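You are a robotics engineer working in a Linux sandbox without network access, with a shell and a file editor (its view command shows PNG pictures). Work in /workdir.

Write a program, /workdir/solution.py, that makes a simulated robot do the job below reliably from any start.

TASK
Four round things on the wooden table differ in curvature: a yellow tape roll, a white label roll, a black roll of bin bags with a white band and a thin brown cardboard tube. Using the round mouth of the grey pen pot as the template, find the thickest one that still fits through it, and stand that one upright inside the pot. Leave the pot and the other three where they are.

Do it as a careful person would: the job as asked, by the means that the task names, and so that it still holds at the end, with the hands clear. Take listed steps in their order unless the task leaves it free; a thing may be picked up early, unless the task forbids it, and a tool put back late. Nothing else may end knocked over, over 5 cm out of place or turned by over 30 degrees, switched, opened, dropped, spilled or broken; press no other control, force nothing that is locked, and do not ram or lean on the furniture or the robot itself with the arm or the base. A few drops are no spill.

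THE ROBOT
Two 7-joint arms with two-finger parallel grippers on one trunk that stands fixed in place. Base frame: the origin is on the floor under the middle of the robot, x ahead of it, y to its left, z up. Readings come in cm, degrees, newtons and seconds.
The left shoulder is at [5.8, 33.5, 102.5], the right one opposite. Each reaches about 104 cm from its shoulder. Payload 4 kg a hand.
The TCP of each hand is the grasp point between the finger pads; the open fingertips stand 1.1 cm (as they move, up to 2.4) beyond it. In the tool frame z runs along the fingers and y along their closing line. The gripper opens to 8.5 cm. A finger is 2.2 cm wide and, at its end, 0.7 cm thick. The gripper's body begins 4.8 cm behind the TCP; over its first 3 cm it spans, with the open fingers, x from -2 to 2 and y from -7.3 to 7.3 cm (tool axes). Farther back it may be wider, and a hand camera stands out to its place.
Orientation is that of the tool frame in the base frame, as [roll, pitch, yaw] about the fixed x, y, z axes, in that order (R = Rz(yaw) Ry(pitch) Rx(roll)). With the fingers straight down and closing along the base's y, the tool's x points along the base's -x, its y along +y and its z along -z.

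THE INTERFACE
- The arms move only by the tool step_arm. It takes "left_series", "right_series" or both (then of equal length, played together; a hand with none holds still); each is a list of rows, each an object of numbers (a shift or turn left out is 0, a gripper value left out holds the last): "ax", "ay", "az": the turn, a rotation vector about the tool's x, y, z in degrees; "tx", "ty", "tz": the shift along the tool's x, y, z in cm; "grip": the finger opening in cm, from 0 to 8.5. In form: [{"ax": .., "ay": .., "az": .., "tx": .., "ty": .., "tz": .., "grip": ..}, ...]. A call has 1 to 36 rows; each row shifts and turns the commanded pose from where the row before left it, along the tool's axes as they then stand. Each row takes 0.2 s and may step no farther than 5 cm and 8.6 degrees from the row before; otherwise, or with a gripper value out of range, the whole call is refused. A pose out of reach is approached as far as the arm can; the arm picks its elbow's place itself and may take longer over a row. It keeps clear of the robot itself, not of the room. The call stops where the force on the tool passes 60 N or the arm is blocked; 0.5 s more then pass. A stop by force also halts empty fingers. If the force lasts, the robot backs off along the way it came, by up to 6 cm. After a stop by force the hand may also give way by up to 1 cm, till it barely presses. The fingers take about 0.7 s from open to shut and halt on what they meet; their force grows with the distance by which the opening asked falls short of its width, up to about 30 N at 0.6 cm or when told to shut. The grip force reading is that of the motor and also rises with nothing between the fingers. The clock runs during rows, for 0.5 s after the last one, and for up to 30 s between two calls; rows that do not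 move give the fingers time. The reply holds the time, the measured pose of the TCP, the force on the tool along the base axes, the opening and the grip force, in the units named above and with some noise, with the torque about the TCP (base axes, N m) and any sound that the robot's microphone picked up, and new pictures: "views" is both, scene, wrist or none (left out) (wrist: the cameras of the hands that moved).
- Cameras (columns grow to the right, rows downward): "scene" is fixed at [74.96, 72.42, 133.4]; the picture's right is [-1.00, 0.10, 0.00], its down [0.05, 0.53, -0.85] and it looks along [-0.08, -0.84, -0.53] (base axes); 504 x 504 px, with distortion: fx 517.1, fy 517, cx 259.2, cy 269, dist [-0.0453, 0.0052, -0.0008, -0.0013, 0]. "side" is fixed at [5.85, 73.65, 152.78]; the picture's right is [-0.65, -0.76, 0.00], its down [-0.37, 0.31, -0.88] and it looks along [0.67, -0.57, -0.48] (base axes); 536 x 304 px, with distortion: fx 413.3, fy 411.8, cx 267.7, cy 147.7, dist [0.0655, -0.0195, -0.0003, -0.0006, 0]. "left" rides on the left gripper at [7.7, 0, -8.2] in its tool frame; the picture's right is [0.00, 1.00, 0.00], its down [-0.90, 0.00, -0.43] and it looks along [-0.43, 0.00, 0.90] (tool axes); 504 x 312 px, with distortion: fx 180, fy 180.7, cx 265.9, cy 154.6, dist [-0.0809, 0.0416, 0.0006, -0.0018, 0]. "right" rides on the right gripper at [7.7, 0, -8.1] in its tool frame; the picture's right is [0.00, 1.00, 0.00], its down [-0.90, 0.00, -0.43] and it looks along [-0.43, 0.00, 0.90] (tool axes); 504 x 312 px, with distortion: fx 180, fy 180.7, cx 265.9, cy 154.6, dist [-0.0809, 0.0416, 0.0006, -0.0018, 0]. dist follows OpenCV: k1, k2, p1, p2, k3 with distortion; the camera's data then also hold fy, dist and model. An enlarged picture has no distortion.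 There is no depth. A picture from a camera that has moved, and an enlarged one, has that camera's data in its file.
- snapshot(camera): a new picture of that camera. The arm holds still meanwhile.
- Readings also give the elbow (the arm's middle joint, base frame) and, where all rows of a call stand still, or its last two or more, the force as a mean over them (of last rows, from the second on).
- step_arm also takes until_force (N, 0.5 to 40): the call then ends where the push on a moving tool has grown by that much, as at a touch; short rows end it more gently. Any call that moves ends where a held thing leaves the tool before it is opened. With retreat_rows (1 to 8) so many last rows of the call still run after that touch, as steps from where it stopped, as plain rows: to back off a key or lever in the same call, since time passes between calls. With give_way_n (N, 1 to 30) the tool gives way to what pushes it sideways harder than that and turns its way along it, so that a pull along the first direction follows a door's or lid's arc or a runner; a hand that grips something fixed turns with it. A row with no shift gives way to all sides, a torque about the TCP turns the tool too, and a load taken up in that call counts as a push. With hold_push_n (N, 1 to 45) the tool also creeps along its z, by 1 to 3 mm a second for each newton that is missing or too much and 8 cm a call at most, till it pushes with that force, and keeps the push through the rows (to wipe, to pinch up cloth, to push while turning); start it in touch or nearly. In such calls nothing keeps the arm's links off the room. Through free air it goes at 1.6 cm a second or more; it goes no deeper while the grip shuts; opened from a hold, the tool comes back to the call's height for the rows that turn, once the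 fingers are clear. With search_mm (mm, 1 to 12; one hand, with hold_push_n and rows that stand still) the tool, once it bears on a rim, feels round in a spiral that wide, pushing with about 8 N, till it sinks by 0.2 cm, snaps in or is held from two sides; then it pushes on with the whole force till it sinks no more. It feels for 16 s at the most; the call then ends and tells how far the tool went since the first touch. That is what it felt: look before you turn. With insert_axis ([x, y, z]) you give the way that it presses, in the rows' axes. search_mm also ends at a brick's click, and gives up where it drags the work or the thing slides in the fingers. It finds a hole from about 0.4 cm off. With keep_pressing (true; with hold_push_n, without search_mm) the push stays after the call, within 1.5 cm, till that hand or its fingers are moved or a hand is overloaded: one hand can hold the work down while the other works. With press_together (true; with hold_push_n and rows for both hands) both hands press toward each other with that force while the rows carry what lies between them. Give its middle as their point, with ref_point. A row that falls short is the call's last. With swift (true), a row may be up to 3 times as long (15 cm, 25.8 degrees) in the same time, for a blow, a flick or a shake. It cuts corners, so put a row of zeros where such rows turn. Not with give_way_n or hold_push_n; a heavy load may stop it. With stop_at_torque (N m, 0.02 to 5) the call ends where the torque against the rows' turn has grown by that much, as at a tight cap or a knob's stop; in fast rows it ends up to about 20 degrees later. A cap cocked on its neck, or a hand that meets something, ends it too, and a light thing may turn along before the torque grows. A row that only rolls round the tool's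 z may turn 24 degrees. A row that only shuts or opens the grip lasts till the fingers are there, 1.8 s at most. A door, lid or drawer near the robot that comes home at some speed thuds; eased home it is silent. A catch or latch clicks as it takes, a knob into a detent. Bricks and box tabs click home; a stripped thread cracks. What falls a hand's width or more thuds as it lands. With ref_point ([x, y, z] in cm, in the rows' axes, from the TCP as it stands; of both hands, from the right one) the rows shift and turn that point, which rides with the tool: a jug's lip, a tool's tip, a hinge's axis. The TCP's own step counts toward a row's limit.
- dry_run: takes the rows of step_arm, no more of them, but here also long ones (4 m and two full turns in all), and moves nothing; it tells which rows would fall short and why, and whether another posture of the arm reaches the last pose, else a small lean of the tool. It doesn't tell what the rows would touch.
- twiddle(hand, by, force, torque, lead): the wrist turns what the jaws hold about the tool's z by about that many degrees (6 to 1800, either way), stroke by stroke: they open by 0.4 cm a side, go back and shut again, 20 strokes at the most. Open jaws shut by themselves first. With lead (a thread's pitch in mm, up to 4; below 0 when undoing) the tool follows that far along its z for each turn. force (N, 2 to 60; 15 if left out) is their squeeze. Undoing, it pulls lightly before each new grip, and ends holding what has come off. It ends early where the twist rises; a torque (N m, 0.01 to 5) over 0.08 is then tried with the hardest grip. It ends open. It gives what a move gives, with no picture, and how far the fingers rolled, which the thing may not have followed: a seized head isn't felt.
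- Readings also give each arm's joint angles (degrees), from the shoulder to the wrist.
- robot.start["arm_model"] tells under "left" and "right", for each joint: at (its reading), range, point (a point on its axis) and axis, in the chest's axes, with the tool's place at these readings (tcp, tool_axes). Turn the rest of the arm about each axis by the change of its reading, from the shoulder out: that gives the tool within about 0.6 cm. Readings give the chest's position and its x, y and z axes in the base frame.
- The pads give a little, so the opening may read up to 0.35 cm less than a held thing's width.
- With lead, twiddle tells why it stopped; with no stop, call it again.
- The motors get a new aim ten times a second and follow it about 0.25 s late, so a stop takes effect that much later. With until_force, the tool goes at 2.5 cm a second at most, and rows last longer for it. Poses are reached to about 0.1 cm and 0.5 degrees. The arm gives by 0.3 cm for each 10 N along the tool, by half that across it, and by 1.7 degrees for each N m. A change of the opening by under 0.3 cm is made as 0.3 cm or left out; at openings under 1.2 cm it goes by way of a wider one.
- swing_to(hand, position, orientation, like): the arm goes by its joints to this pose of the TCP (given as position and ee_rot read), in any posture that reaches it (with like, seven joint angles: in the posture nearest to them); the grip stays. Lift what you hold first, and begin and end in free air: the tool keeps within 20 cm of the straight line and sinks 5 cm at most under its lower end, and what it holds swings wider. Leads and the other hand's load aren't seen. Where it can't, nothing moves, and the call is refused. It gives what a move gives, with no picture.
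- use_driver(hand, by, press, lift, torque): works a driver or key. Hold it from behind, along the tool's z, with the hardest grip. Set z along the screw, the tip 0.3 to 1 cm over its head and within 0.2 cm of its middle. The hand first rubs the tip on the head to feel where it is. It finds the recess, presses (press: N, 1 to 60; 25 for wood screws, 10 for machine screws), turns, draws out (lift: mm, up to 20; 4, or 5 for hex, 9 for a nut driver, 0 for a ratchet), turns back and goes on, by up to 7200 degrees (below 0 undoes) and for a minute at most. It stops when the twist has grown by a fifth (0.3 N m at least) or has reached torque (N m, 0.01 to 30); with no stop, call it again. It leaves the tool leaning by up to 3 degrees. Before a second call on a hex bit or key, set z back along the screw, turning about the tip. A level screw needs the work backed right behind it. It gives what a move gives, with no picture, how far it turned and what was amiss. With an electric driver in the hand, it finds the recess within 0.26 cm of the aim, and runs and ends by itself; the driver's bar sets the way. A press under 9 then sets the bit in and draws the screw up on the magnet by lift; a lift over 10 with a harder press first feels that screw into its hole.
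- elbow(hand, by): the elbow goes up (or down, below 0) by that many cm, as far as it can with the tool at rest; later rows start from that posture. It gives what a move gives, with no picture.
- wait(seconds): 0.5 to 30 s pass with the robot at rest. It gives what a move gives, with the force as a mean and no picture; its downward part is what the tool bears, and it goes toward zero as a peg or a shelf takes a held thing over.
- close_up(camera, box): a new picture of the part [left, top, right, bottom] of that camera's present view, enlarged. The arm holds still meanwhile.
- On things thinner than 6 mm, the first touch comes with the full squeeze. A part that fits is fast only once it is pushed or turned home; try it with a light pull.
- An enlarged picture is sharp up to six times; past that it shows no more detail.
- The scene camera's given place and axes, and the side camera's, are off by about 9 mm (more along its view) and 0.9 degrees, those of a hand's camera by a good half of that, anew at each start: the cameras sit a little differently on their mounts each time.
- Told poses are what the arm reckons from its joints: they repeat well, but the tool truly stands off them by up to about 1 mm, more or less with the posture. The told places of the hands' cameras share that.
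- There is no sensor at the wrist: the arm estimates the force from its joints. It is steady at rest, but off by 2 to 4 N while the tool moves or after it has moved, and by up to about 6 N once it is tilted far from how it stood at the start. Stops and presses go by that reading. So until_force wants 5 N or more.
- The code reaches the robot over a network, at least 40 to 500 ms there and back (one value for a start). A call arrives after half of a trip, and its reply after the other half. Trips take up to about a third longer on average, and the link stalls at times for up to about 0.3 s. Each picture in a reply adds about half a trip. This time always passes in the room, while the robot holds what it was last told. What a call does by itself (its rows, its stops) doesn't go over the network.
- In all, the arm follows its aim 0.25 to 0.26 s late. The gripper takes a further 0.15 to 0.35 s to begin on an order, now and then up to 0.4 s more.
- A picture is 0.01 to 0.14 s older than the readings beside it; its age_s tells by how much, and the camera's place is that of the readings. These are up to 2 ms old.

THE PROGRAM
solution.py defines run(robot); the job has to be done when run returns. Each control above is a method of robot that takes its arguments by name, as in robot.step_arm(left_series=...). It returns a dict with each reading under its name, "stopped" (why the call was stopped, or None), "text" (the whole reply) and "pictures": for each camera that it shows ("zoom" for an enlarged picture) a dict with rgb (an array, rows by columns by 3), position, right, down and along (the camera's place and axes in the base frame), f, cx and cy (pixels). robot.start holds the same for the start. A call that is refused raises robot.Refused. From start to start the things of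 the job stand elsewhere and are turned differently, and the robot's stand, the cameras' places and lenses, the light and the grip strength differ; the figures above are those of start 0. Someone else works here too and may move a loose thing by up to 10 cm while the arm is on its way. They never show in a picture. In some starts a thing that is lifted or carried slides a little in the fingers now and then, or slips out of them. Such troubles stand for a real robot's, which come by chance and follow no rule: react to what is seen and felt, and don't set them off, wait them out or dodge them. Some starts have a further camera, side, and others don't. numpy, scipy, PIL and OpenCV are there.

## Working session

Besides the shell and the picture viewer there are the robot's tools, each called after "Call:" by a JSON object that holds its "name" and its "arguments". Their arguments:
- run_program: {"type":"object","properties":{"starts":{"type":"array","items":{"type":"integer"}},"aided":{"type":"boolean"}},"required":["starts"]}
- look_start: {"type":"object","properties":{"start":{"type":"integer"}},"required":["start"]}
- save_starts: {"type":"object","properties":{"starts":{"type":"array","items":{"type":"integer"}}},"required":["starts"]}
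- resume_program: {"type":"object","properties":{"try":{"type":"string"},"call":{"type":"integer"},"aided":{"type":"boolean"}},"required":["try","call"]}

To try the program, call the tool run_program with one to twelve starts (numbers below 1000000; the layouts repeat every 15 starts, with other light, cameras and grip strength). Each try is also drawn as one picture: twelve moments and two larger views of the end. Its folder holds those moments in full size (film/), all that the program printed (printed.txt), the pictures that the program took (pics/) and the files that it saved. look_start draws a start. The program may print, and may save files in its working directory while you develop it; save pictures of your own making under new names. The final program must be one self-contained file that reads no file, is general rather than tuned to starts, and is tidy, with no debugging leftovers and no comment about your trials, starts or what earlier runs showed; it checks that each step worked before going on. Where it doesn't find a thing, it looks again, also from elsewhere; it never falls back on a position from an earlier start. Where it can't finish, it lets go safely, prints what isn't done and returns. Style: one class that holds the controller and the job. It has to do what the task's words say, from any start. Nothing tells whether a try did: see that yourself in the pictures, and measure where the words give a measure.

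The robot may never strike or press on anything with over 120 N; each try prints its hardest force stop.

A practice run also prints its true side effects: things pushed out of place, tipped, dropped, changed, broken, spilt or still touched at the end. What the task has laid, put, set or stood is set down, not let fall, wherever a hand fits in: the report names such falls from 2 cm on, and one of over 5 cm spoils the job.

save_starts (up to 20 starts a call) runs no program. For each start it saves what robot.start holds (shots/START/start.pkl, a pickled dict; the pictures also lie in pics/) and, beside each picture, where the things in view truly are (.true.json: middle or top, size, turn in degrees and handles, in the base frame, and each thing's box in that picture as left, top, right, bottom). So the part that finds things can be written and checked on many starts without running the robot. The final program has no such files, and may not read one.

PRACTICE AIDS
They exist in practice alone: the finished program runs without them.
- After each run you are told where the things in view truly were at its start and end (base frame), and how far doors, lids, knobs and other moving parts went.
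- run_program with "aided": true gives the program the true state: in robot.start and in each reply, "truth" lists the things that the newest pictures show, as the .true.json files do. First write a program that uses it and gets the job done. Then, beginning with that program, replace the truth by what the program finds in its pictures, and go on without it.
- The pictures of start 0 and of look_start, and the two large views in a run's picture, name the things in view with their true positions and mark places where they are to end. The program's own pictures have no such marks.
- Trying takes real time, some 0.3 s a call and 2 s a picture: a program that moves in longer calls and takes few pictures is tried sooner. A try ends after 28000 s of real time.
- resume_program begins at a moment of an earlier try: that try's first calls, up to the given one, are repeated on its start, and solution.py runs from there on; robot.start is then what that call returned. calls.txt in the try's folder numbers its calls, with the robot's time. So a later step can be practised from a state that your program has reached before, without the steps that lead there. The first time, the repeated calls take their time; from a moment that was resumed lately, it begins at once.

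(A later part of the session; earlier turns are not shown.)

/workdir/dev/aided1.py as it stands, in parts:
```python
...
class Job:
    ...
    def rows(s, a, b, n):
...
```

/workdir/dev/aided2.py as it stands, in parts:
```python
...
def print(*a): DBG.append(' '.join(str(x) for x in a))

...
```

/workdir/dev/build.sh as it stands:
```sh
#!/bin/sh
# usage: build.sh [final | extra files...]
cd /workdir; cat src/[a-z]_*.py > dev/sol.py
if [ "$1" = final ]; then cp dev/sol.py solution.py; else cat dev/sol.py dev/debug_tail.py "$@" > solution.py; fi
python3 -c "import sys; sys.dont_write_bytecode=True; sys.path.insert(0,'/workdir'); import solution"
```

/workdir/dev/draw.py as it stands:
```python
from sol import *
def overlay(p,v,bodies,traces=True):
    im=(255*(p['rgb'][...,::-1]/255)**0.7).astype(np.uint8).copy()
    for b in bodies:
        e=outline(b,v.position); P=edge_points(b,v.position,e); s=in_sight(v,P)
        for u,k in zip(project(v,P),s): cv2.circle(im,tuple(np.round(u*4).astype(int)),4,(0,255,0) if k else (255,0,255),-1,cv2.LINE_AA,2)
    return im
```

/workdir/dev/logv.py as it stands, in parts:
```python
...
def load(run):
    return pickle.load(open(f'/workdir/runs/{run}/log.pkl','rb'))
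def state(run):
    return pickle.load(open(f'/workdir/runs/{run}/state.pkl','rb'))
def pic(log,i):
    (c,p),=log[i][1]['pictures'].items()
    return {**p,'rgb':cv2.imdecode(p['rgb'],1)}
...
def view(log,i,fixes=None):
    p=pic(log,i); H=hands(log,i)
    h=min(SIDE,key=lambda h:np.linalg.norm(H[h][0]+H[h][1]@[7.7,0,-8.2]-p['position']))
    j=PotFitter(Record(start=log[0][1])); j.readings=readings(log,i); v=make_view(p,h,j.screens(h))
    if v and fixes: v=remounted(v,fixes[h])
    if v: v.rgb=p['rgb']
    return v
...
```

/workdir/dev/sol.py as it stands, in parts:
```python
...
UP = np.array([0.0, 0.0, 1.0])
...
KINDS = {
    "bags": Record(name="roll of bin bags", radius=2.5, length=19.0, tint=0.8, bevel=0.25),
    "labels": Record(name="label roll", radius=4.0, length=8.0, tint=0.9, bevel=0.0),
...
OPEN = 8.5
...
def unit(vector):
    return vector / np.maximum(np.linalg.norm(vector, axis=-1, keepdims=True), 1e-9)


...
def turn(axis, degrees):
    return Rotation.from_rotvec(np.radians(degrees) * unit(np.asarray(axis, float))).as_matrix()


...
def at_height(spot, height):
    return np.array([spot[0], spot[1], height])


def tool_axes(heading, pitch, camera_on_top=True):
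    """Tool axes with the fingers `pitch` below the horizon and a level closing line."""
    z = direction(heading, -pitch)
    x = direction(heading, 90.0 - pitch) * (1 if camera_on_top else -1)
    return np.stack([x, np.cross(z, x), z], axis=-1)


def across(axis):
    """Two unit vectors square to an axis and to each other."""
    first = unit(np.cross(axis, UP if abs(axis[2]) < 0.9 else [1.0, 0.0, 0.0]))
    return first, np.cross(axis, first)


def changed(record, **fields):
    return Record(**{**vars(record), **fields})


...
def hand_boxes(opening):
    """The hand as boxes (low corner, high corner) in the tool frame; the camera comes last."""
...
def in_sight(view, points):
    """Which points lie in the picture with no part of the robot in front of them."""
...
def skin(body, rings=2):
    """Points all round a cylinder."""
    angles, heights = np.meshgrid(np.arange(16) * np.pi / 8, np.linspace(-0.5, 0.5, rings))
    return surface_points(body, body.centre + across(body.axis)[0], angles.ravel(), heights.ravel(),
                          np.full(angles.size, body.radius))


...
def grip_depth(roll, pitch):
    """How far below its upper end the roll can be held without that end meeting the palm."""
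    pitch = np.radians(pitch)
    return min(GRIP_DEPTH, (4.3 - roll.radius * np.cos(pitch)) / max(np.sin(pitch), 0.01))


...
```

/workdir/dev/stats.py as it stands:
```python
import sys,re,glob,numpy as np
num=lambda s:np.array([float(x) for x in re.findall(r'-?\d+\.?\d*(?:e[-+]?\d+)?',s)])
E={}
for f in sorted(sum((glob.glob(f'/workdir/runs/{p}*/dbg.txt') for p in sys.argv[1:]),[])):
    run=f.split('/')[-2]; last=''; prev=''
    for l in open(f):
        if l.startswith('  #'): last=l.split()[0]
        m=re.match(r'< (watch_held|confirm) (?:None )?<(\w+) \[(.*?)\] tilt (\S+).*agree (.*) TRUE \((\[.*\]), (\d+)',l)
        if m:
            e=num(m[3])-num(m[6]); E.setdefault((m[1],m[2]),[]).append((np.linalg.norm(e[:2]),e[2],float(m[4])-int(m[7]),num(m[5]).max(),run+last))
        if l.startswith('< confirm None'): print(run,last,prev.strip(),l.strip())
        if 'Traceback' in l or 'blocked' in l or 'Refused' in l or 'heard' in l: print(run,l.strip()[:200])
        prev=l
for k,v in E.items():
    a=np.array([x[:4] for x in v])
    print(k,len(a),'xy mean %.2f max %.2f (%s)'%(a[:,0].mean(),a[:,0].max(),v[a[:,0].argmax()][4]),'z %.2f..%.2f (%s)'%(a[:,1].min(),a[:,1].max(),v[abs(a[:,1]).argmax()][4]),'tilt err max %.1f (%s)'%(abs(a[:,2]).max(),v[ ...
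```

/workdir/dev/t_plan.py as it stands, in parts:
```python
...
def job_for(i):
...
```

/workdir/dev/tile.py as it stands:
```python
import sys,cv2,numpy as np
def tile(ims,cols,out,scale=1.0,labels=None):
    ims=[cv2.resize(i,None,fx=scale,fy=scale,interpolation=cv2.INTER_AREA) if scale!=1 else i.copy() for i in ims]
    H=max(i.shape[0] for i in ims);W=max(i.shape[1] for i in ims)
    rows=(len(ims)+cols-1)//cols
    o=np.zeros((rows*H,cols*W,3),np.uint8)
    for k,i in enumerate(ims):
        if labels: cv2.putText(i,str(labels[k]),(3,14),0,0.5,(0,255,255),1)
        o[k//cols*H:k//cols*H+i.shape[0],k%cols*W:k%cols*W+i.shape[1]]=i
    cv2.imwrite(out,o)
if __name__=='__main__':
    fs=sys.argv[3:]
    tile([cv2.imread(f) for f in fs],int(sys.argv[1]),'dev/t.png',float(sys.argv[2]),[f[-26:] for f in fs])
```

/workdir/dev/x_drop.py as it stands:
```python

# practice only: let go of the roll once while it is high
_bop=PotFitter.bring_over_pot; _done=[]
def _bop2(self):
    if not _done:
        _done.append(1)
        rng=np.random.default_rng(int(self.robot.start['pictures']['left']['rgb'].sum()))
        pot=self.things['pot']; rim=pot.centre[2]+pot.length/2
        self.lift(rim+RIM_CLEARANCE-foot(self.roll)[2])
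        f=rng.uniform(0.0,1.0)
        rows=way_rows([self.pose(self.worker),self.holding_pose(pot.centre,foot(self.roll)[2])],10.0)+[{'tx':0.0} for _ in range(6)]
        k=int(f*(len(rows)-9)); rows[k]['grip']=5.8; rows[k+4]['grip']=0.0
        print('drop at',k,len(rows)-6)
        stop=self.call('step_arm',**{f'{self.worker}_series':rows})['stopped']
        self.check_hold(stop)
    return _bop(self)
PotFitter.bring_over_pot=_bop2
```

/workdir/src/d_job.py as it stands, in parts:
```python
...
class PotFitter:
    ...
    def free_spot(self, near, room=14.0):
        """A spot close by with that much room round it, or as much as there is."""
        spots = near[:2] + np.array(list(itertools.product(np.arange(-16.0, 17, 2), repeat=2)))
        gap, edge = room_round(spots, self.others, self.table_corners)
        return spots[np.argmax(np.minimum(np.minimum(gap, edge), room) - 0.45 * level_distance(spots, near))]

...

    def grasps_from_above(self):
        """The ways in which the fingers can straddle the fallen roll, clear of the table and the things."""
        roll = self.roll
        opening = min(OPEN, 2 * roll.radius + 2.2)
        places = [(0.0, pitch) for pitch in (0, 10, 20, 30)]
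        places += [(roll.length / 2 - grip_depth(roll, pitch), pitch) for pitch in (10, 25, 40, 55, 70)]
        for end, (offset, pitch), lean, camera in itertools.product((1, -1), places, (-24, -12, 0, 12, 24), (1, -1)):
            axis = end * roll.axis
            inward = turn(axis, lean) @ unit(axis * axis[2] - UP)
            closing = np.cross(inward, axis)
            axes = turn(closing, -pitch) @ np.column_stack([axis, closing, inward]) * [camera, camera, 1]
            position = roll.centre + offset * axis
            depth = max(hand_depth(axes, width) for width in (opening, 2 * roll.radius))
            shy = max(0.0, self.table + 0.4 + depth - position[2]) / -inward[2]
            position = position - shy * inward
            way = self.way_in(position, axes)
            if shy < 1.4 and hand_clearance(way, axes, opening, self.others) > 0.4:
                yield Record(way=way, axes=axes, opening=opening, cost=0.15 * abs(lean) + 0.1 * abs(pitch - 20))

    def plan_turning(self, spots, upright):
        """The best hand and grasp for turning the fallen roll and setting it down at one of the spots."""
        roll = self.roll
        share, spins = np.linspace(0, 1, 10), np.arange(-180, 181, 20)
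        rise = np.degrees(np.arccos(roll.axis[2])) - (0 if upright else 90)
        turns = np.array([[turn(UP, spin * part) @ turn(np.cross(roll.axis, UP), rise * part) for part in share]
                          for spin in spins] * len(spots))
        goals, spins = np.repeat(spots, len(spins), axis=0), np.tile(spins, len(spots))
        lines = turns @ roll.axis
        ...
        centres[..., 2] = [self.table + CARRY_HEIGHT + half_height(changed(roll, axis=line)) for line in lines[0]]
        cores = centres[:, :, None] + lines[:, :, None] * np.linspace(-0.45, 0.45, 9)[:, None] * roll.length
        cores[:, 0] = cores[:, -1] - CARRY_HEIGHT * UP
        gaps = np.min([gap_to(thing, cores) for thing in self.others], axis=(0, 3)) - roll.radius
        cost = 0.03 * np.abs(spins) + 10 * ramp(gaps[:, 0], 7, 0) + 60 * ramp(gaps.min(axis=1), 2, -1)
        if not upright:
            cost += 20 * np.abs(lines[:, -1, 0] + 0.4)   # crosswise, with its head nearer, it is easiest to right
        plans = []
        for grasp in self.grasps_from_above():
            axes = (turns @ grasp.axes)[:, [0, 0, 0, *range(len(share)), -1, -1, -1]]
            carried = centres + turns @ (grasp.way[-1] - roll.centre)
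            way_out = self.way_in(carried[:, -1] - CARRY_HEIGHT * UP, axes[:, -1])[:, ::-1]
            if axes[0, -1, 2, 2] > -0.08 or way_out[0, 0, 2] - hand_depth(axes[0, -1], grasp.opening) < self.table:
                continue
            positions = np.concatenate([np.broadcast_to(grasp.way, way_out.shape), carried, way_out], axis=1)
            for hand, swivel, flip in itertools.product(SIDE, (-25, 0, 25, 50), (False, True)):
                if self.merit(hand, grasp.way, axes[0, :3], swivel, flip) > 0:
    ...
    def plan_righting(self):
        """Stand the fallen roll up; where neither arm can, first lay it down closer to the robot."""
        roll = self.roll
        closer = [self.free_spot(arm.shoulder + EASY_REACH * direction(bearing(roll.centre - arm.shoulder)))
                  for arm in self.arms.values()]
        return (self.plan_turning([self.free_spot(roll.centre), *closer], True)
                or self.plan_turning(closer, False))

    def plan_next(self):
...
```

```bash
cd /workdir && for s in 120 129 133 134 136 140 145; do echo == $s; grep -E "^< plan_righting" runs/010_start$s/dbg.txt | cut -c1-200; grep "^< confirm <bags" runs/010_start$s/dbg.txt | tail -1; done; python3 dev/stats.py 010 | grep -v "confirm None" | cut -c1-250; python3 - <<'EOF'
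p='src/d_job.py'; s=open(p).read()
s=s.replace('''    def grasps_from_above(self):
        """The ways in which the fingers can straddle the fallen roll, clear of the table and the things."""
        roll = self.roll
        opening = min(OPEN, 2 * roll.radius + 2.2)
''','''    def grasps_from_above(self, askew):
        """The ways in which the fingers can straddle the fallen roll, clear of the table and the things.

        Fingers that stand askew swing the roll into line as they shut.
        """
        roll = self.roll
        opening = OPEN if askew else min(OPEN, 2 * roll.radius + 2.2)
''')
s=s.replace('''            axes = turn(closing, -pitch) @ np.column_stack([axis, closing, inward]) * [camera, camera, 1]
''','''            axes = np.column_stack([camera * axis, camera * closing, inward])
            axes = turn(UP, askew) @ turn(closing, -pitch) @ axes
''')
s=s.replace("def plan_turning(self, spots, upright):","def plan_turning(self, spots, upright, askew=0):")
s=s.replace("for grasp in self.grasps_from_above():","for grasp in self.grasps_from_above(askew):")
s=s.replace('''        return (self.plan_turning([self.free_spot(roll.centre), *closer], True)
                or self.plan_turning(closer, False))
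''','''        plan = self.plan_turning([self.free_spot(roll.centre), *closer], True)
        for askew in (0, 14, -14, 28, -28):
            plan = plan or self.plan_turning(closer, False, askew)
        return plan
''')
s=s.replace('''        places += [(roll.length / 2 - grip_depth(roll, pitch), pitch) for pitch in (10, 25, 40, 55, 70)]
''','''        places += [(roll.length / 2 - grip_depth(roll, pitch), pitch) for pitch in (10, 25, 40, 48, 56, 64, 72)]
''')
open(p,'w').write(s)
EOF
dev/build.sh dev/x_drop.py; cd dev && time python3 t_right.py 150 | grep -v " sR "
```

```text
== 120
< plan_righting <plan right worth 1.8 grasp [83.6 -3.5 79.3] z [ 0.44  0.04 -0.9 ] end z [ 0.98 -0.08 -0.17] swivel 0 flip False spot [ 76.32448653 -10.01249878] skew None> 
< confirm <bags [91.78 16.62 85.04] tilt 0.0 head -16> agree [0.47 0.7  0.54 0.72] TRUE ([91.7, 16.5, 85.3], 0)
== 129
< plan_righting <plan right worth 0.1 grasp [85.4 -8.2 78.9] z [ 0.5   0.17 -0.85] end z [ 0.28  0.45 -0.85] swivel 0 flip False spot [ 84.48319245 -20.41012991] skew None> 
< plan_righting <plan right worth 11.2 grasp [ 83.3 -20.1  79.3] z [ 0.36 -0.25 -0.9 ] end z [ 0.57  0.8  -0.17] swivel 0 flip False spot [ 83.88250128 -20.20975482] skew None> 
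< confirm <bags [ 69.49 -10.46  85.07] tilt 0.0 head 4> agree [0.57 0.6  0.65 0.7 ] TRUE ([69.3, -10.4, 85.3], 0)
== 133
< confirm <bags [ 88.96 -38.5   85.76] tilt 1.0 head -21> agree [0.32 0.59 0.67 0.64] TRUE ([89.1, -38.4, 85.3], 0)
== 134
< plan_righting <plan right worth 13.2 grasp [ 81.7 -15.5  79.2] z [ 0.41 -0.14 -0.9 ] end z [ 0.33  0.29 -0.9 ] swivel 0 flip False spot [ 78.83170476 -10.65893477] skew None> 
< plan_righting <plan right worth 16.8 grasp [77.  -6.6 79.2] z [ 0.44 -0.04 -0.9 ] end z [ 0.42  0.89 -0.17] swivel 0 flip False spot [ 79.00451187 -10.71192578] skew None> 
< confirm <bags [ 70.49 -29.    85.31] tilt 0.4 head 93> agree [0.38 0.53 0.61 0.58] TRUE ([70.4, -28.9, 85.3], 0)
== 136
< confirm <bags [ 81.53 -11.79  85.46] tilt 0.0 head -28> agree [0.6  0.57 0.58 0.65] TRUE ([81.7, -11.6, 85.3], 0)
== 140
< plan_righting <plan left worth 16.8 grasp [80.  10.6 79.1] z [ 0.44  0.02 -0.9 ] end z [ 0.4  -0.9  -0.17] swivel 0 flip False spot [72.54558514 20.42580088] skew None> 
< confirm <bags [89.32 13.13 84.86] tilt 0.0 head -3> agree [0.45 0.62 0.58 0.64] TRUE ([89.0, 13.1, 85.3], 0)
== 145
< plan_righting <plan right worth -14.4 grasp [87.8 -8.2 79. ] z [ 0.42  0.19 -0.89] end z [ 0.2   0.41 -0.89] swivel 0 flip False spot [73.7971182  14.82027959] skew None> 
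< plan_righting <plan left worth 19.0 grasp [73.3 15.1 79. ] z [ 0.18 -0.35 -0.92] end z [ 0.77  0.55 -0.34] swivel 0 flip False spot [73.47171926 15.05578947] skew None> 
< confirm <bags [ 86.8  -22.12  85.46] tilt 0.6 head 30> agree [0.36 0.61 0.6  0.68] TRUE ([87.0, -22.1, 85.3], 0)
010_start126 #57 step_arm right t=76.0 [86.12, -16.34, 103.15] q=[4, 46, -5, 91, 19, -37, -9] F=[0.7, -0.9, 0.0] w=0.0  ['heard: thud']
010_start128 #176 step_arm right t=238.6 [85.39, -26.35, 103.04] q=[-4, 47, 7, 88, 51, -50, -38] F=[-1.1, 3.8, 0.9] w=0.0  ['heard: thud']
010_start129 #52 step_arm right t=65.3 [69.32, -10.46, 103.26] q=[-5, 37, -3, 97, 86, -53, -51] F=[3.9, -2.6, 0.7] w=0.0  ['heard: thud']
010_start133 #61 step_arm right t=62.4 [89.55, -39.61, 103.77] q=[-3, 50, 8, 88, 14, -44, -18] F=[1.0, -1.4, -3.5] w=0.0  ['heard: thud']
010_start136 #61 step_arm left t=68.0 [81.65, -11.37, 105.99] q=[15, 53, -9, 63, 85, -30, -65] F=[-3.1, -4.1, 1.4] w=0.0  ['heard: thud']
010_start140 #52 step_arm left t=56.9 [88.49, 13.93, 103.11] q=[17, 49, 2, 85, -15, -35, 9] F=[0.0, 2.1, -1.0] w=0.0  ['heard: thud']
010_start145 #61 step_arm right t=91.6 [86.76, -22.36, 103.37] q=[4, 45, 2, 92, 21, -38, -17] F=[-3.4, 1.6, 6.7] w=0.0  ['heard: thud']
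('confirm', 'bags') 132 xy mean 0.18 max 0.41 (010_start136#95) z -0.65..0.46 (010_start122#86) tilt err max 1.3 (010_start133#31) agree [0.61 0.69 0.92] 010_start134#164
('watch_held', 'bags') 117 xy mean 0.19 max 1.53 (010_start127#61) z -0.30..2.17 (010_start127#61) tilt err max 4.6 (010_start133#107) agree [0.5  0.57 0.87] 010_start127#91
('confirm', 'pot') 54 xy mean 0.18 max 0.38 (010_start136#130) z -0.33..0.46 (010_start133#117) tilt err max 0.0 (010_start120#51) agree [0.59 0.72 0.85] 010_start133#98
1 N [92. -8.] -35 gap 1.4  2.3
4 N [ 93. -13.] -43 gap 1.8  2.1
9 ssR [81. -8.] 54 gap 1.5  [right -26 [ 85.9 -16.9] 14] [right 4 [ 76.2 -27.3] 74] [right 15 [ 76.2 -27.3] -142] 2.5
6 N [94. -3.] 37 gap 1.2  1.9
1 N [ 91. -11.] -100 gap 2.0  2.4
8 N [ 96. -23.] -20 gap 0.3  1.2
12 N [96. -9.] -45 gap 1.2  2.4
4 N [ 90. -14.] -77 gap 2.5  2.8
8 N [ 96. -22.] -29 gap 1.1  1.2
Counter({'R': 98, 'sR': 43, 'N': 8, 'ssR': 1}) 1.0479999999999998
real	1m29.037s
user	2m51.997s
sys	0m1.897s
```

```bash
cd /workdir && grep -B6 -A22 "  #61 " runs/010_start127/dbg.txt | grep -vE "^> (confirm|watch)" | cut -c1-200; grep -A3 "  #107 " runs/010_start133/dbg.txt | cut -c1-200; python3 dev/logv.py 010_start127 62 63 65 66 68 69 70 71 72
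```

```text
< watch_held None <bags [ 80.72 -11.99  89.71] tilt 0.2 head 121> in tool [-4.72 -0.04  1.4 ] agree 0.87 TRUE ([80.7, -12.1, 89.7], 1)
> lift 9.20697960334239
  #59 step_arm left t=68.3 [80.61, -11.96, 103.81] q=[14, 56, -8, 60, 91, -38, -69] F=[3.7, 0.8, -3.9] w=5.11  
  #60 step_arm left t=73.3 [80.15, -22.57, 103.85] q=[25, 62, -5, 47, 95, -31, -80] F=[2.2, -0.3, -0.5] w=5.25  
> bring_over_pot 
> lower 
  #61 step_arm left t=75.0 [80.18, -22.6, 103.9] q=[25, 62, -4, 47, 95, -32, -81] F=[2.8, 0.7, -2.2] w=5.25 stopped in row 5 (left hand): the force on the tool changed by as much as w 
< watch_held None <bags [ 78.64 -21.16  96.87] tilt 16.6 head -80> in tool [-7.3   0.71  0.06] agree 0.57 TRUE ([80.1, -20.7, 94.7], 18)
  #64 step_arm left t=79.0 [80.2, -22.64, 103.59] q=[25, 62, -4, 47, 95, -32, -80] F=[4.4, -2.2, 0.1] w=5.25 stopped in row 4 (left hand): the force on the tool changed by as much as w 
< watch_held None <bags [ 80.24 -20.46  94.58] tilt 19.1 head -77> in tool [-9.18 -1.05  0.71] agree 0.76 TRUE ([80.0, -20.5, 94.7], 19)
  #67 step_arm left t=81.3 [80.08, -22.72, 103.62] q=[25, 62, -4, 47, 94, -31, -80] F=[3.6, 0.0, 0.2] w=5.25 stopped in row 4 (left hand): the force on the tool changed by as much as w 
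< watch_held None <bags [ 79.96 -20.22  94.51] tilt 20.0 head -81> in tool [-9.38 -1.05  0.39] agree 0.79 TRUE ([79.9, -20.4, 94.7], 21)
< lower False 
> lift 2.0
  #70 step_arm left t=83.4 [80.19, -22.55, 105.65] q=[25, 60, -2, 46, 97, -32, -84] F=[4.0, -0.7, -4.3] w=5.25  
< confirm <pot [ 80.25 -22.02  80.51] tilt 0.0 head -131> agree [0.9] TRUE ([80.2, -21.9, 80.3], 0)
< watch_held None <bags [ 80.   -20.17  96.61] tilt 20.0 head -80> in tool [-9.29 -0.93  0.45] agree 0.82 TRUE ([79.9, -20.3, 96.7], 21)
> bring_over_pot 
> lift 1.708165878236386
  #74 step_arm left t=85.8 [80.15, -22.61, 107.37] q=[26, 60, -1, 45, 98, -33, -88] F=[2.1, -1.3, -3.8] w=5.25  
< confirm <pot [ 80.24 -22.02  80.51] tilt 0.0 head -146> agree [0.94] TRUE ([80.2, -21.9, 80.3], 0)
< watch_held None <bags [ 79.96 -20.23  98.33] tilt 20.0 head -80> in tool [-9.29 -0.93  0.45] agree 0.83 TRUE ([79.9, -20.3, 98.4], 21)
  #107 step_arm right t=108.4 [89.81, -39.51, 103.76] q=[-11, 47, -6, 84, 15, -28, -11] F=[1.9, -0.2, -7.1] w=5.13  
> confirm <pot [ 89.74 -39.59  80.75] tilt 0.0 head -57>
< confirm <pot [ 89.74 -39.6   80.75] tilt 0.0 head -69> agree [0.81] TRUE ([89.7, -39.3, 80.3], 0)
> watch_held 
```

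View /workdir/dev/t.png

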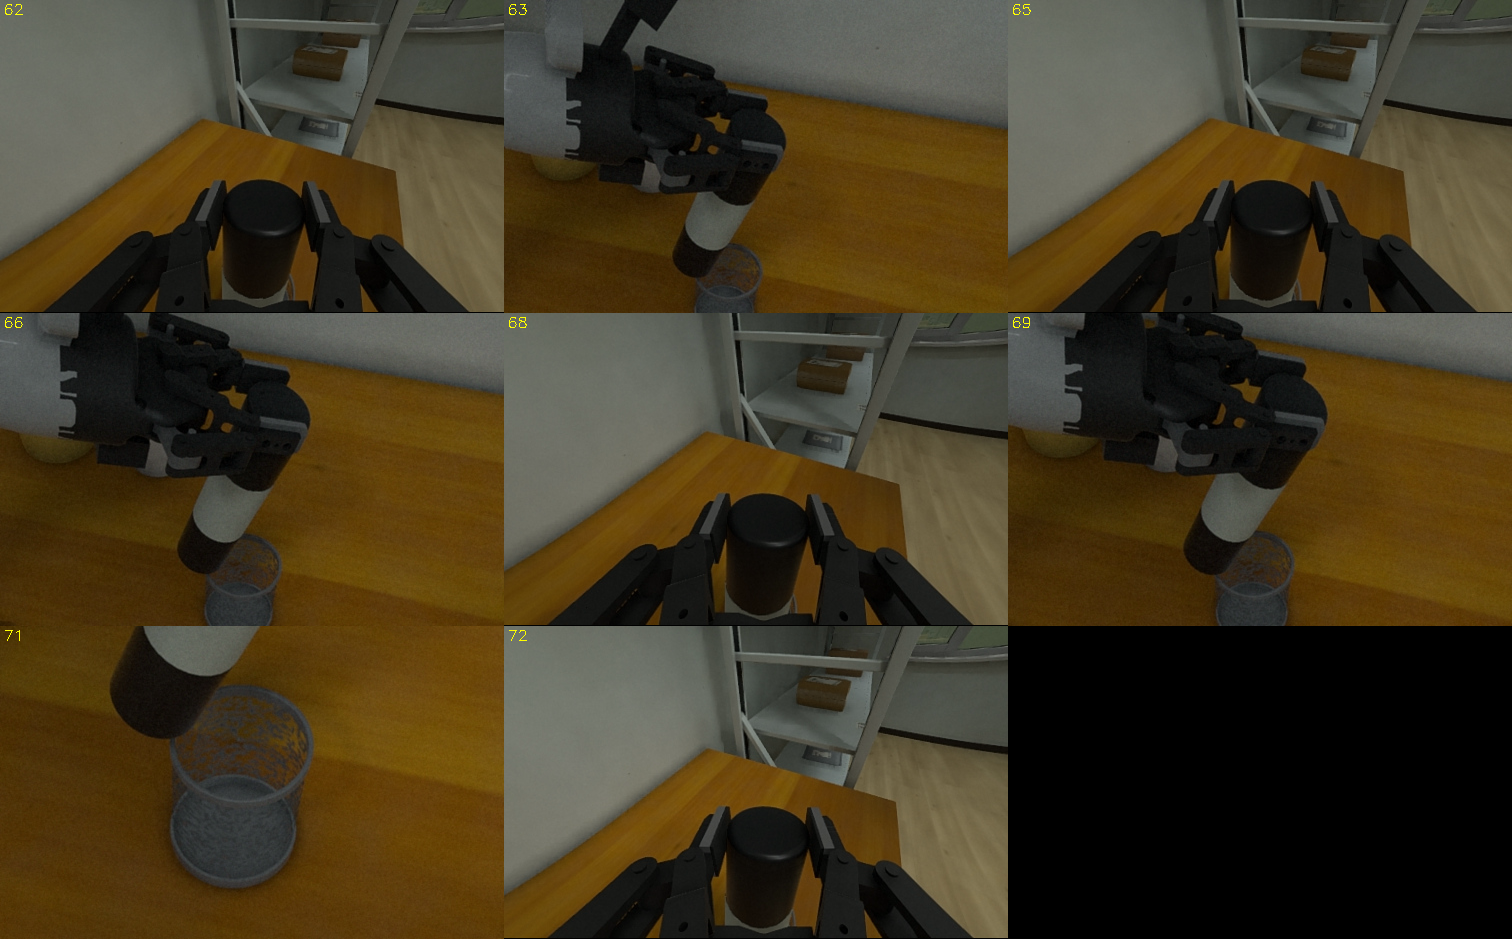

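```bash
cd /workdir && grep -A22 "  #102 " runs/010_start133/dbg.txt | grep -vE "^> (confirm|watch)" | cut -c1-200; cat > dev/t_held.py <<'EOF'
from logv import *
from draw import overlay
run='010_start133'
log=load(run); S=state(run); print(S['table'],S['fixes'],S['things']['bags'])
ims=[]
for i in (105,106,109,110,111,115,116):
    if not log[i][1].get('pictures'): continue
    v=view(log,i,S['fixes']); T={t['name']:t for t in log[i][1]['truth'] if 'centre' in t}
    B=[changed(S['things'][k],centre=np.array(T[n]['centre']),axis=UP) for k,n in (('bags','roll of bin bags'),('pot','pen pot')) if n in T]
    ims.append(overlay({'rgb':v.rgb},v,B))
tile(ims,3,'/workdir/dev/t.png')
EOF
cd dev && python3 t_held.py
```

```text
75.83188486348443 {'left': array([ 0.01742061,  0.1840012 , -0.19035844,  0.2300875 , -0.00074304,
       -0.30127614]), 'right': array([ 0.16133295,  0.04024748,  0.24747809,  0.02923062, -0.11778516,
       -0.40743217])} namespace(kind='bags', radius=np.float64(2.5874232931791683), length=np.float64(18.98444242085178), axis=array([0.00165861, 0.00114279, 0.99999797]), centre=array([89.61682597, 14.86307389, 85.27543497]), score=np.float64(0.9910677969455719))
```

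View /workdir/dev/t.png

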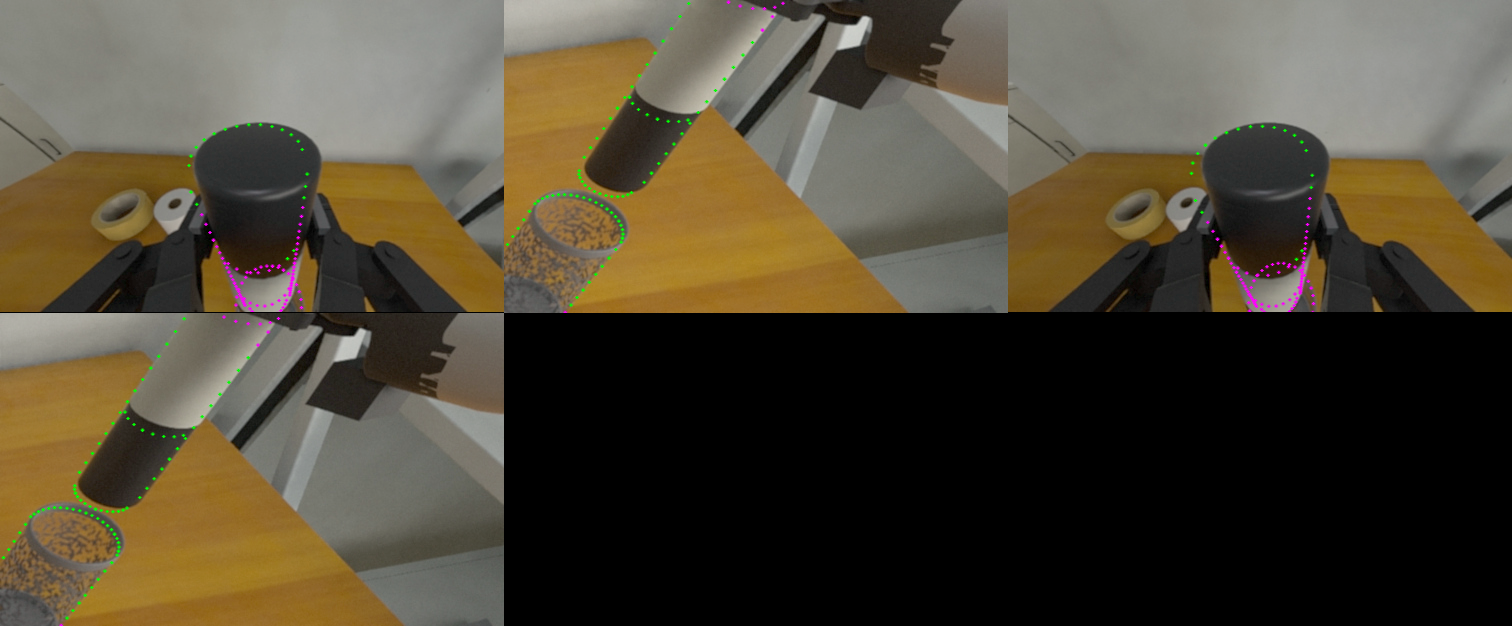

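```bash
cd /workdir && tail -62 runs/010_start133/dbg.txt | grep -vE "^> (confirm|watch)" | cut -c1-200; python3 dev/logv.py 010_start133 97 98 99 100 101 102 103 104 105 106 108
```

```text
> find_roll 
  #65 swing_to right t=73.4 [47.04, -30.01, 120.02] q=[-11, -16, 2, 110, -32, 48, 47] F=[2.1, -2.5, -4.5] w=8.53  
< confirm <bags [ 85.31 -33.7   85.33] tilt 0.1 head -30> agree [0.85 0.77 0.85 0.77] TRUE ([85.4, -33.6, 84.9], 0)
< confirm <pot [ 89.67 -39.54  80.75] tilt 0.0 head 10> agree [0.49 0.65] TRUE ([89.7, -39.3, 80.3], 0)
> plan_carry 
< plan_carry <plan right worth 17.4 grasp [ 85.3 -33.7  89.8] z [ 0.95 -0.26 -0.17] end z [ 0.98 -0.07 -0.17] swivel 0 flip True spot None skew 0.0> 
> grasp <plan right worth 17.4 grasp [ 85.3 -33.7  89.8] z [ 0.95 -0.26 -0.17] end z [ 0.98 -0.07 -0.17] swivel 0 flip True spot None skew 0.0>
  #74 swing_to right t=80.8 [70.24, -28.79, 108.83] q=[20, 27, 2, 118, -44, -52, 23] F=[2.3, 1.1, -3.3] w=8.53  
< confirm <bags [ 85.29 -33.65  85.34] tilt 0.0 head -53> agree [0.86 0.58 0.85 0.59] TRUE ([85.4, -33.6, 84.9], 0)
  #78 step_arm right t=84.1 [75.77, -31.14, 91.54] q=[14, 54, 1, 112, -31, -68, 6] F=[1.6, 1.0, -4.2] w=8.53  
< confirm <bags [ 85.31 -33.64  85.34] tilt 0.1 head -64> agree [0.84 0.48 0.83 0.51] TRUE ([85.4, -33.6, 84.9], 0)
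  #82 step_arm right t=87.7 [85.38, -33.67, 89.79] q=[10, 60, 4, 93, -28, -55, 10] F=[1.5, 0.5, -2.5] w=8.53  
< confirm <bags [ 85.26 -33.61  85.34] tilt 0.0 head -156> agree [0.83 0.28 0.81 0.33] TRUE ([85.4, -33.6, 84.9], 0)
  #85 step_arm right t=90.1 [85.36, -33.64, 89.83] q=[10, 60, 4, 94, -28, -55, 10] F=[1.7, -0.2, -2.9] w=5.13  
> carry <plan right worth 17.4 grasp [ 85.3 -33.7  89.8] z [ 0.95 -0.26 -0.17] end z [ 0.98 -0.07 -0.17] swivel 0 flip True spot None skew 0.0>
> lift 4.5
  #86 step_arm right t=91.6 [85.38, -33.61, 94.38] q=[11, 55, 4, 94, -30, -51, 12] F=[0.6, 0.2, -6.4] w=5.13  
< watch_held None <bags [ 85.42 -33.63  89.86] tilt 0.6 head 78> in tool [-4.44  0.01  0.81] agree 0.69 TRUE ([85.5, -33.5, 89.5], 1)
  #90 step_arm right t=96.7 [76.59, -27.07, 94.32] q=[10, 49, 0, 114, -13, -64, 4] F=[0.5, -1.8, -5.0] w=5.13  
< watch_held None <bags [ 76.54 -27.1   89.79] tilt 0.8 head 93> in tool [-4.46  0.07  0.76] agree 0.72 TRUE ([76.7, -26.9, 89.4], 1)
  #94 step_arm right t=101.0 [81.99, -32.39, 94.37] q=[0, 52, 0, 105, 1, -56, -2] F=[0.3, -1.3, -5.0] w=5.13  
< watch_held None <bags [ 81.94 -32.36  89.84] tilt 0.1 head -120> in tool [-4.46  0.07  0.76] agree 0.78 TRUE ([82.0, -32.2, 89.4], 1)
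> bring_over_pot 
> lift 9.31369356357591
  #98 step_arm right t=103.9 [81.93, -32.41, 103.67] q=[0, 40, 0, 104, 1, -44, -2] F=[1.4, 0.5, -5.9] w=5.13  
< confirm <pot [ 89.74 -39.6   80.75] tilt 0.0 head 3> agree [0.59] TRUE ([89.7, -39.3, 80.3], 0)
< watch_held None <bags [ 81.97 -32.55  98.95] tilt 2.8 head 146> in tool [-4.64  0.25  0.87] agree 0.86 TRUE ([82.0, -32.1, 98.8], 1)
  #103 step_arm right t=107.0 [89.89, -39.61, 103.71] q=[-11, 47, -5, 85, 14, -29, -10] F=[0.4, -2.5, -7.3] w=5.13  
< confirm <pot [ 89.74 -39.59  80.75] tilt 0.0 head -57> agree [0.82] TRUE ([89.7, -39.3, 80.3], 0)
< watch_held None <bags [ 89.88 -39.78  98.94] tilt 1.5 head 126> in tool [-4.65  0.41  1.01] agree 0.77 TRUE ([89.8, -39.2, 98.8], 4)
  #107 step_arm right t=108.4 [89.81, -39.51, 103.76] q=[-11, 47, -6, 84, 15, -28, -11] F=[1.9, -0.2, -7.1] w=5.13  
< confirm <pot [ 89.74 -39.6   80.75] tilt 0.0 head -69> agree [0.81] TRUE ([89.7, -39.3, 80.3], 0)
< watch_held None <bags [ 89.68 -39.52  98.97] tilt 0.4 head -131> in tool [-4.67  0.36  0.97] agree 0.75 TRUE ([89.6, -39.0, 98.8], 5)
> lower 
  #111 step_arm right t=115.5 [89.86, -39.47, 90.38] q=[-10, 60, -4, 85, 12, -42, -8] F=[2.3, -1.4, -4.1] w=5.13 stopped in row 25 (right hand): the force on the tool changed by as much as 
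< watch_held None <bags [ 89.63 -39.03  85.87] tilt 5.1 head -50> in tool [-4.46 -0.11  0.81] agree 0.56 TRUE ([89.7, -39.0, 85.5], 5)
< lower True 
> withdraw 
  #114 step_arm right t=118.8 [89.86, -39.47, 90.39] q=[-10, 60, -4, 85, 12, -42, -8] F=[2.0, -0.8, -3.9] w=8.53  
  #115 step_arm right t=121.3 [80.01, -39.7, 92.68] q=[-12, 51, -4, 107, 12, -55, -6] F=[1.2, -2.3, -3.3] w=8.53  
  #116 step_arm right t=123.7 [75.14, -37.16, 108.87] q=[-12, 27, -6, 113, 11, -37, -9] F=[0.7, 0.2, -3.4] w=8.53  
> find_roll 
  #117 swing_to right t=128.6 [47.0, -30.06, 120.0] q=[-10, -16, 3, 110, -32, 48, 46] F=[1.3, -0.2, -2.2] w=8.53  
< confirm <bags [ 88.96 -38.5   85.76] tilt 1.0 head -21> agree [0.32 0.59 0.67 0.64] TRUE ([89.1, -38.4, 85.3], 0)
< confirm <pot [ 89.65 -39.43  80.76] tilt 0.0 head 68> agree [0.66 0.82] TRUE ([89.6, -39.2, 80.3], 0)
```

View /workdir/dev/t.png

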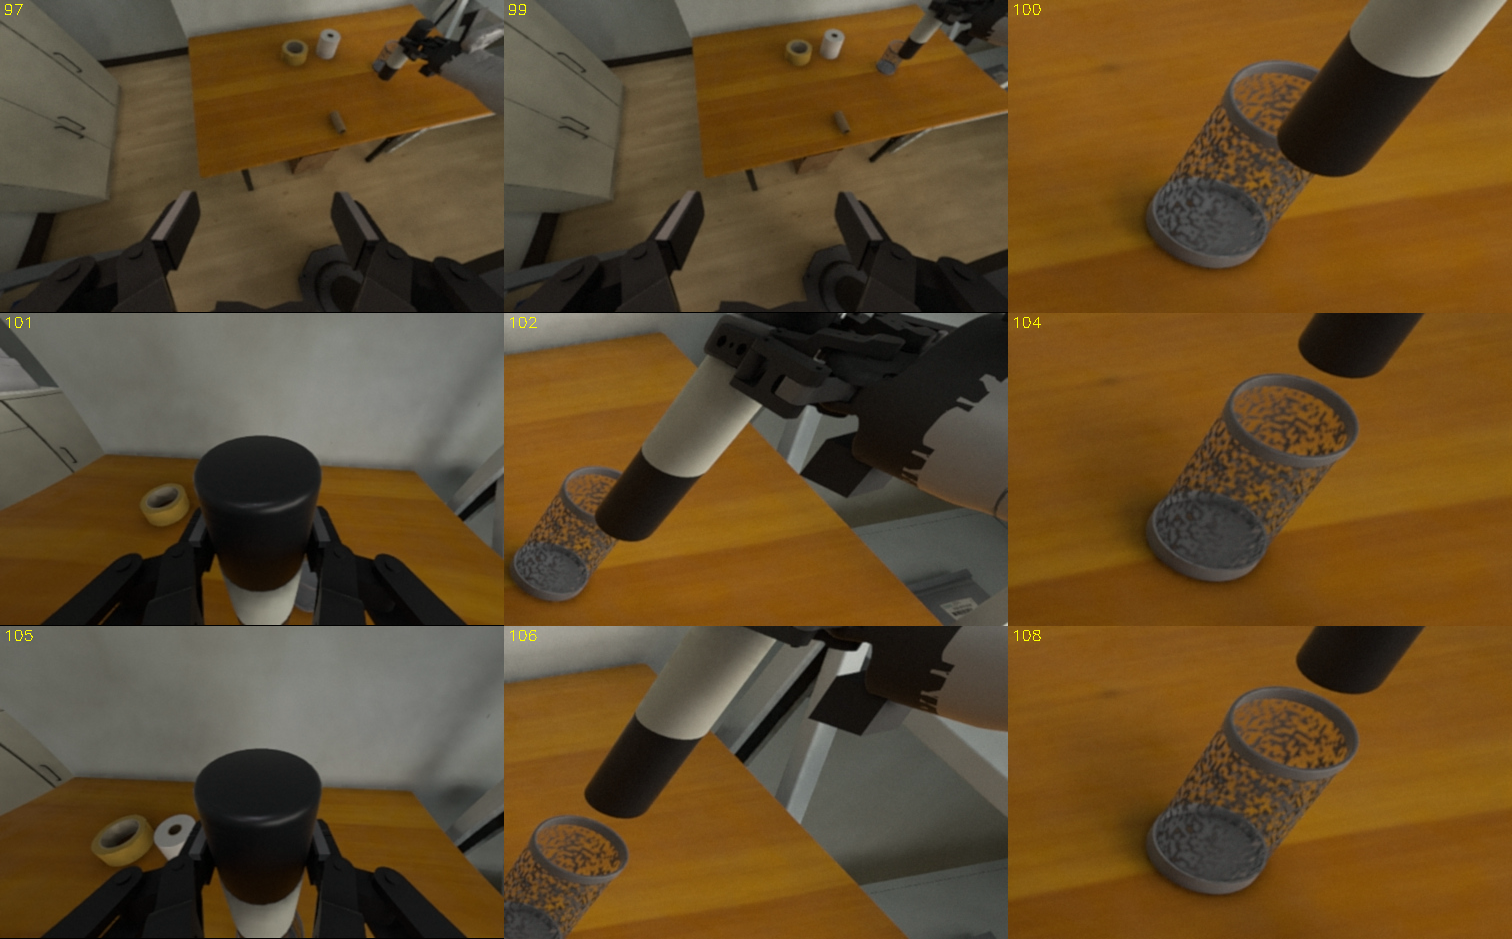

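```bash
cd /workdir && cat > dev/t_cal.py <<'EOF'
from t_plan import *
np.set_printoptions(precision=2)
J=[job_for(i) for i in range(15)]
CA=unit(np.array([[0,1,0],[-.9,0,-.43],[-.43,0,.9]]))
def cam(p,A):
    return Record(position=p+A@[7.7,0,-8.2],axes=CA@A.T,focal=np.array([185.,185]),middle=np.array([252.,150]),dist=np.array([-.05,.02,0,0,0]),size=np.array([504,312]),screens=[(p,A,hand_boxes(8.5)[:-1])])
def pose(s,q): return np.array([q[0],s*q[1],q[2]],float),tool_axes(-s*q[3],q[4],len(q)<6)
def test(Q):
    E=[];vis=[];raised=[]
    for j in J:
        B=list(j.things.values()); rows=[]; N=[]
        nq=len(Q)*2
        for qi,q in enumerate(Q):
          for hi,s in enumerate((1,-1)):
            v=cam(*pose(s,q))
            if qi==1:
                raised.append(in_sight(v,skin(changed(j.roll,centre=at_height(j.things['pot'].centre,99)),6)).mean())
            for bi,b in enumerate(B):
                f=in_sight(v,skin(b,3)).mean(); vis.append((qi,f))
                if f<.7: continue
                for e in(-.5,.5):
                    P=b.centre+e*b.length*b.axis; d=P-v.position
                    for n in across(unit(d)):
                        r=np.zeros(23); r[0]=n[2]; r[13+2*bi:15+2*bi]=n[:2]
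                        m=np.r_[-v.axes@n,-np.radians(1)*(v.axes@np.cross(d,n))]; r[1+6*hi:7+6*hi]=m; rows.append(r)
                        z=np.zeros(6*nq); z[6*(2*qi+hi):][:6]=m*[.04,.04,.04,.04,.04,.04]; N.append(z)
        A=np.array(rows); N=np.array(N); sig=.05; P0=np.diag([0]+[1/.09]*12+[1e-3]*10)
        H=np.linalg.inv(A.T@A/sig**2+P0); G=H@A.T/sig**2
        C=G@(N@N.T+.06**2*np.eye(len(A)))@G.T+H@P0@H*1.3
        E.append(np.sqrt(np.diag(C))[[0,15,16]])
    vis=np.array(vis)
    print(Q,'\n   sd table z, pot x, y',np.mean(E,0),'hidden',[int((vis[vis[:,0]==k,1]<.9).sum()) for k in range(len(Q))],'raised min %.2f'%min(raised))
U=(54,24,121,12,60,0)
test([U,(47,30,120,20,42)])
test([(54,24,121,25,60,0),(45,30,120,32,36)])
test([(54,30,121,35,60,0),(45,30,120,35,36)])
test([(54,30,121,35,66,0),(45,32,120,38,36)])
test([(54,30,121,35,66,0),(45,32,120,30,36),(56,17,124,-20,40)])
test([U,(45,32,120,30,36),(56,17,124,-20,40)])
test([U,(45,32,120,30,36),(62,45,122,65,42)])
test([U,(45,32,120,30,36),(66,48,122,75,40)])
test([U,(45,32,120,30,36),(56,17,124,-20,40),(62,45,122,65,42)])
EOF
cd dev && python3 t_cal.py; python3 - <<'EOF'
import pickle,glob,numpy as np
F=[];T=[]
for f in glob.glob('/workdir/runs/0*/state.pkl'):
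    s=pickle.load(open(f,'rb')); F+=list(s['fixes'].values()); T.append(s['table'])
print(np.mean(F,0).round(2),np.std(F,0).round(2),np.mean(T),np.std(T))
fs=[]
for f in glob.glob('/workdir/runs/00[6-9]*/log.pkl'):
    l=pickle.load(open(f,'rb'))
    p=l[3][1]['pictures']['left']; fs.append([p['f'],p['cx'],p['cy'],*p['dist'][:2]])
print(np.min(fs,0),np.max(fs,0))
EOF
```

```text
[(54, 24, 121, 12, 60, 0), (47, 30, 120, 20, 42)] 
   sd table z, pot x, y [0.14 0.12 0.05] hidden [1, 0] raised min 0.41
[(54, 24, 121, 25, 60, 0), (45, 30, 120, 32, 36)] 
   sd table z, pot x, y [0.09 0.09 0.06] hidden [2, 0] raised min 0.53
[(54, 30, 121, 35, 60, 0), (45, 30, 120, 35, 36)] 
   sd table z, pot x, y [0.08 0.08 0.06] hidden [5, 0] raised min 0.50
[(54, 30, 121, 35, 66, 0), (45, 32, 120, 38, 36)] 
   sd table z, pot x, y [0.08 0.08 0.06] hidden [11, 0] raised min 0.48
[(54, 30, 121, 35, 66, 0), (45, 32, 120, 30, 36), (56, 17, 124, -20, 40)] 
   sd table z, pot x, y [0.09 0.08 0.05] hidden [11, 0, 32] raised min 0.54
[(54, 24, 121, 12, 60, 0), (45, 32, 120, 30, 36), (56, 17, 124, -20, 40)] 
   sd table z, pot x, y [0.09 0.09 0.05] hidden [1, 0, 32] raised min 0.54
[(54, 24, 121, 12, 60, 0), (45, 32, 120, 30, 36), (62, 45, 122, 65, 42)] 
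   sd table z, pot x, y [0.1  0.09 0.07] hidden [1, 0, 7] raised min 0.54
[(54, 24, 121, 12, 60, 0), (45, 32, 120, 30, 36), (66, 48, 122, 75, 40)] 
   sd table z, pot x, y [0.08 0.08 0.06] hidden [1, 0, 5] raised min 0.54
[(54, 24, 121, 12, 60, 0), (45, 32, 120, 30, 36), (56, 17, 124, -20, 40), (62, 45, 122, 65, 42)] 
   sd table z, pot x, y [0.06 0.06 0.04] hidden [1, 0, 32, 7] raised min 0.54
[ 0.01  0.02 -0.   -0.02  0.02 -0.04] [0.28 0.28 0.31 0.29 0.33 0.33] 75.50477949247575 0.20034153251024392
[ 1.800e+02  2.659e+02  1.546e+02 -8.090e-02  4.160e-02] [ 1.800e+02  2.659e+02  1.546e+02 -8.090e-02  4.160e-02]
```

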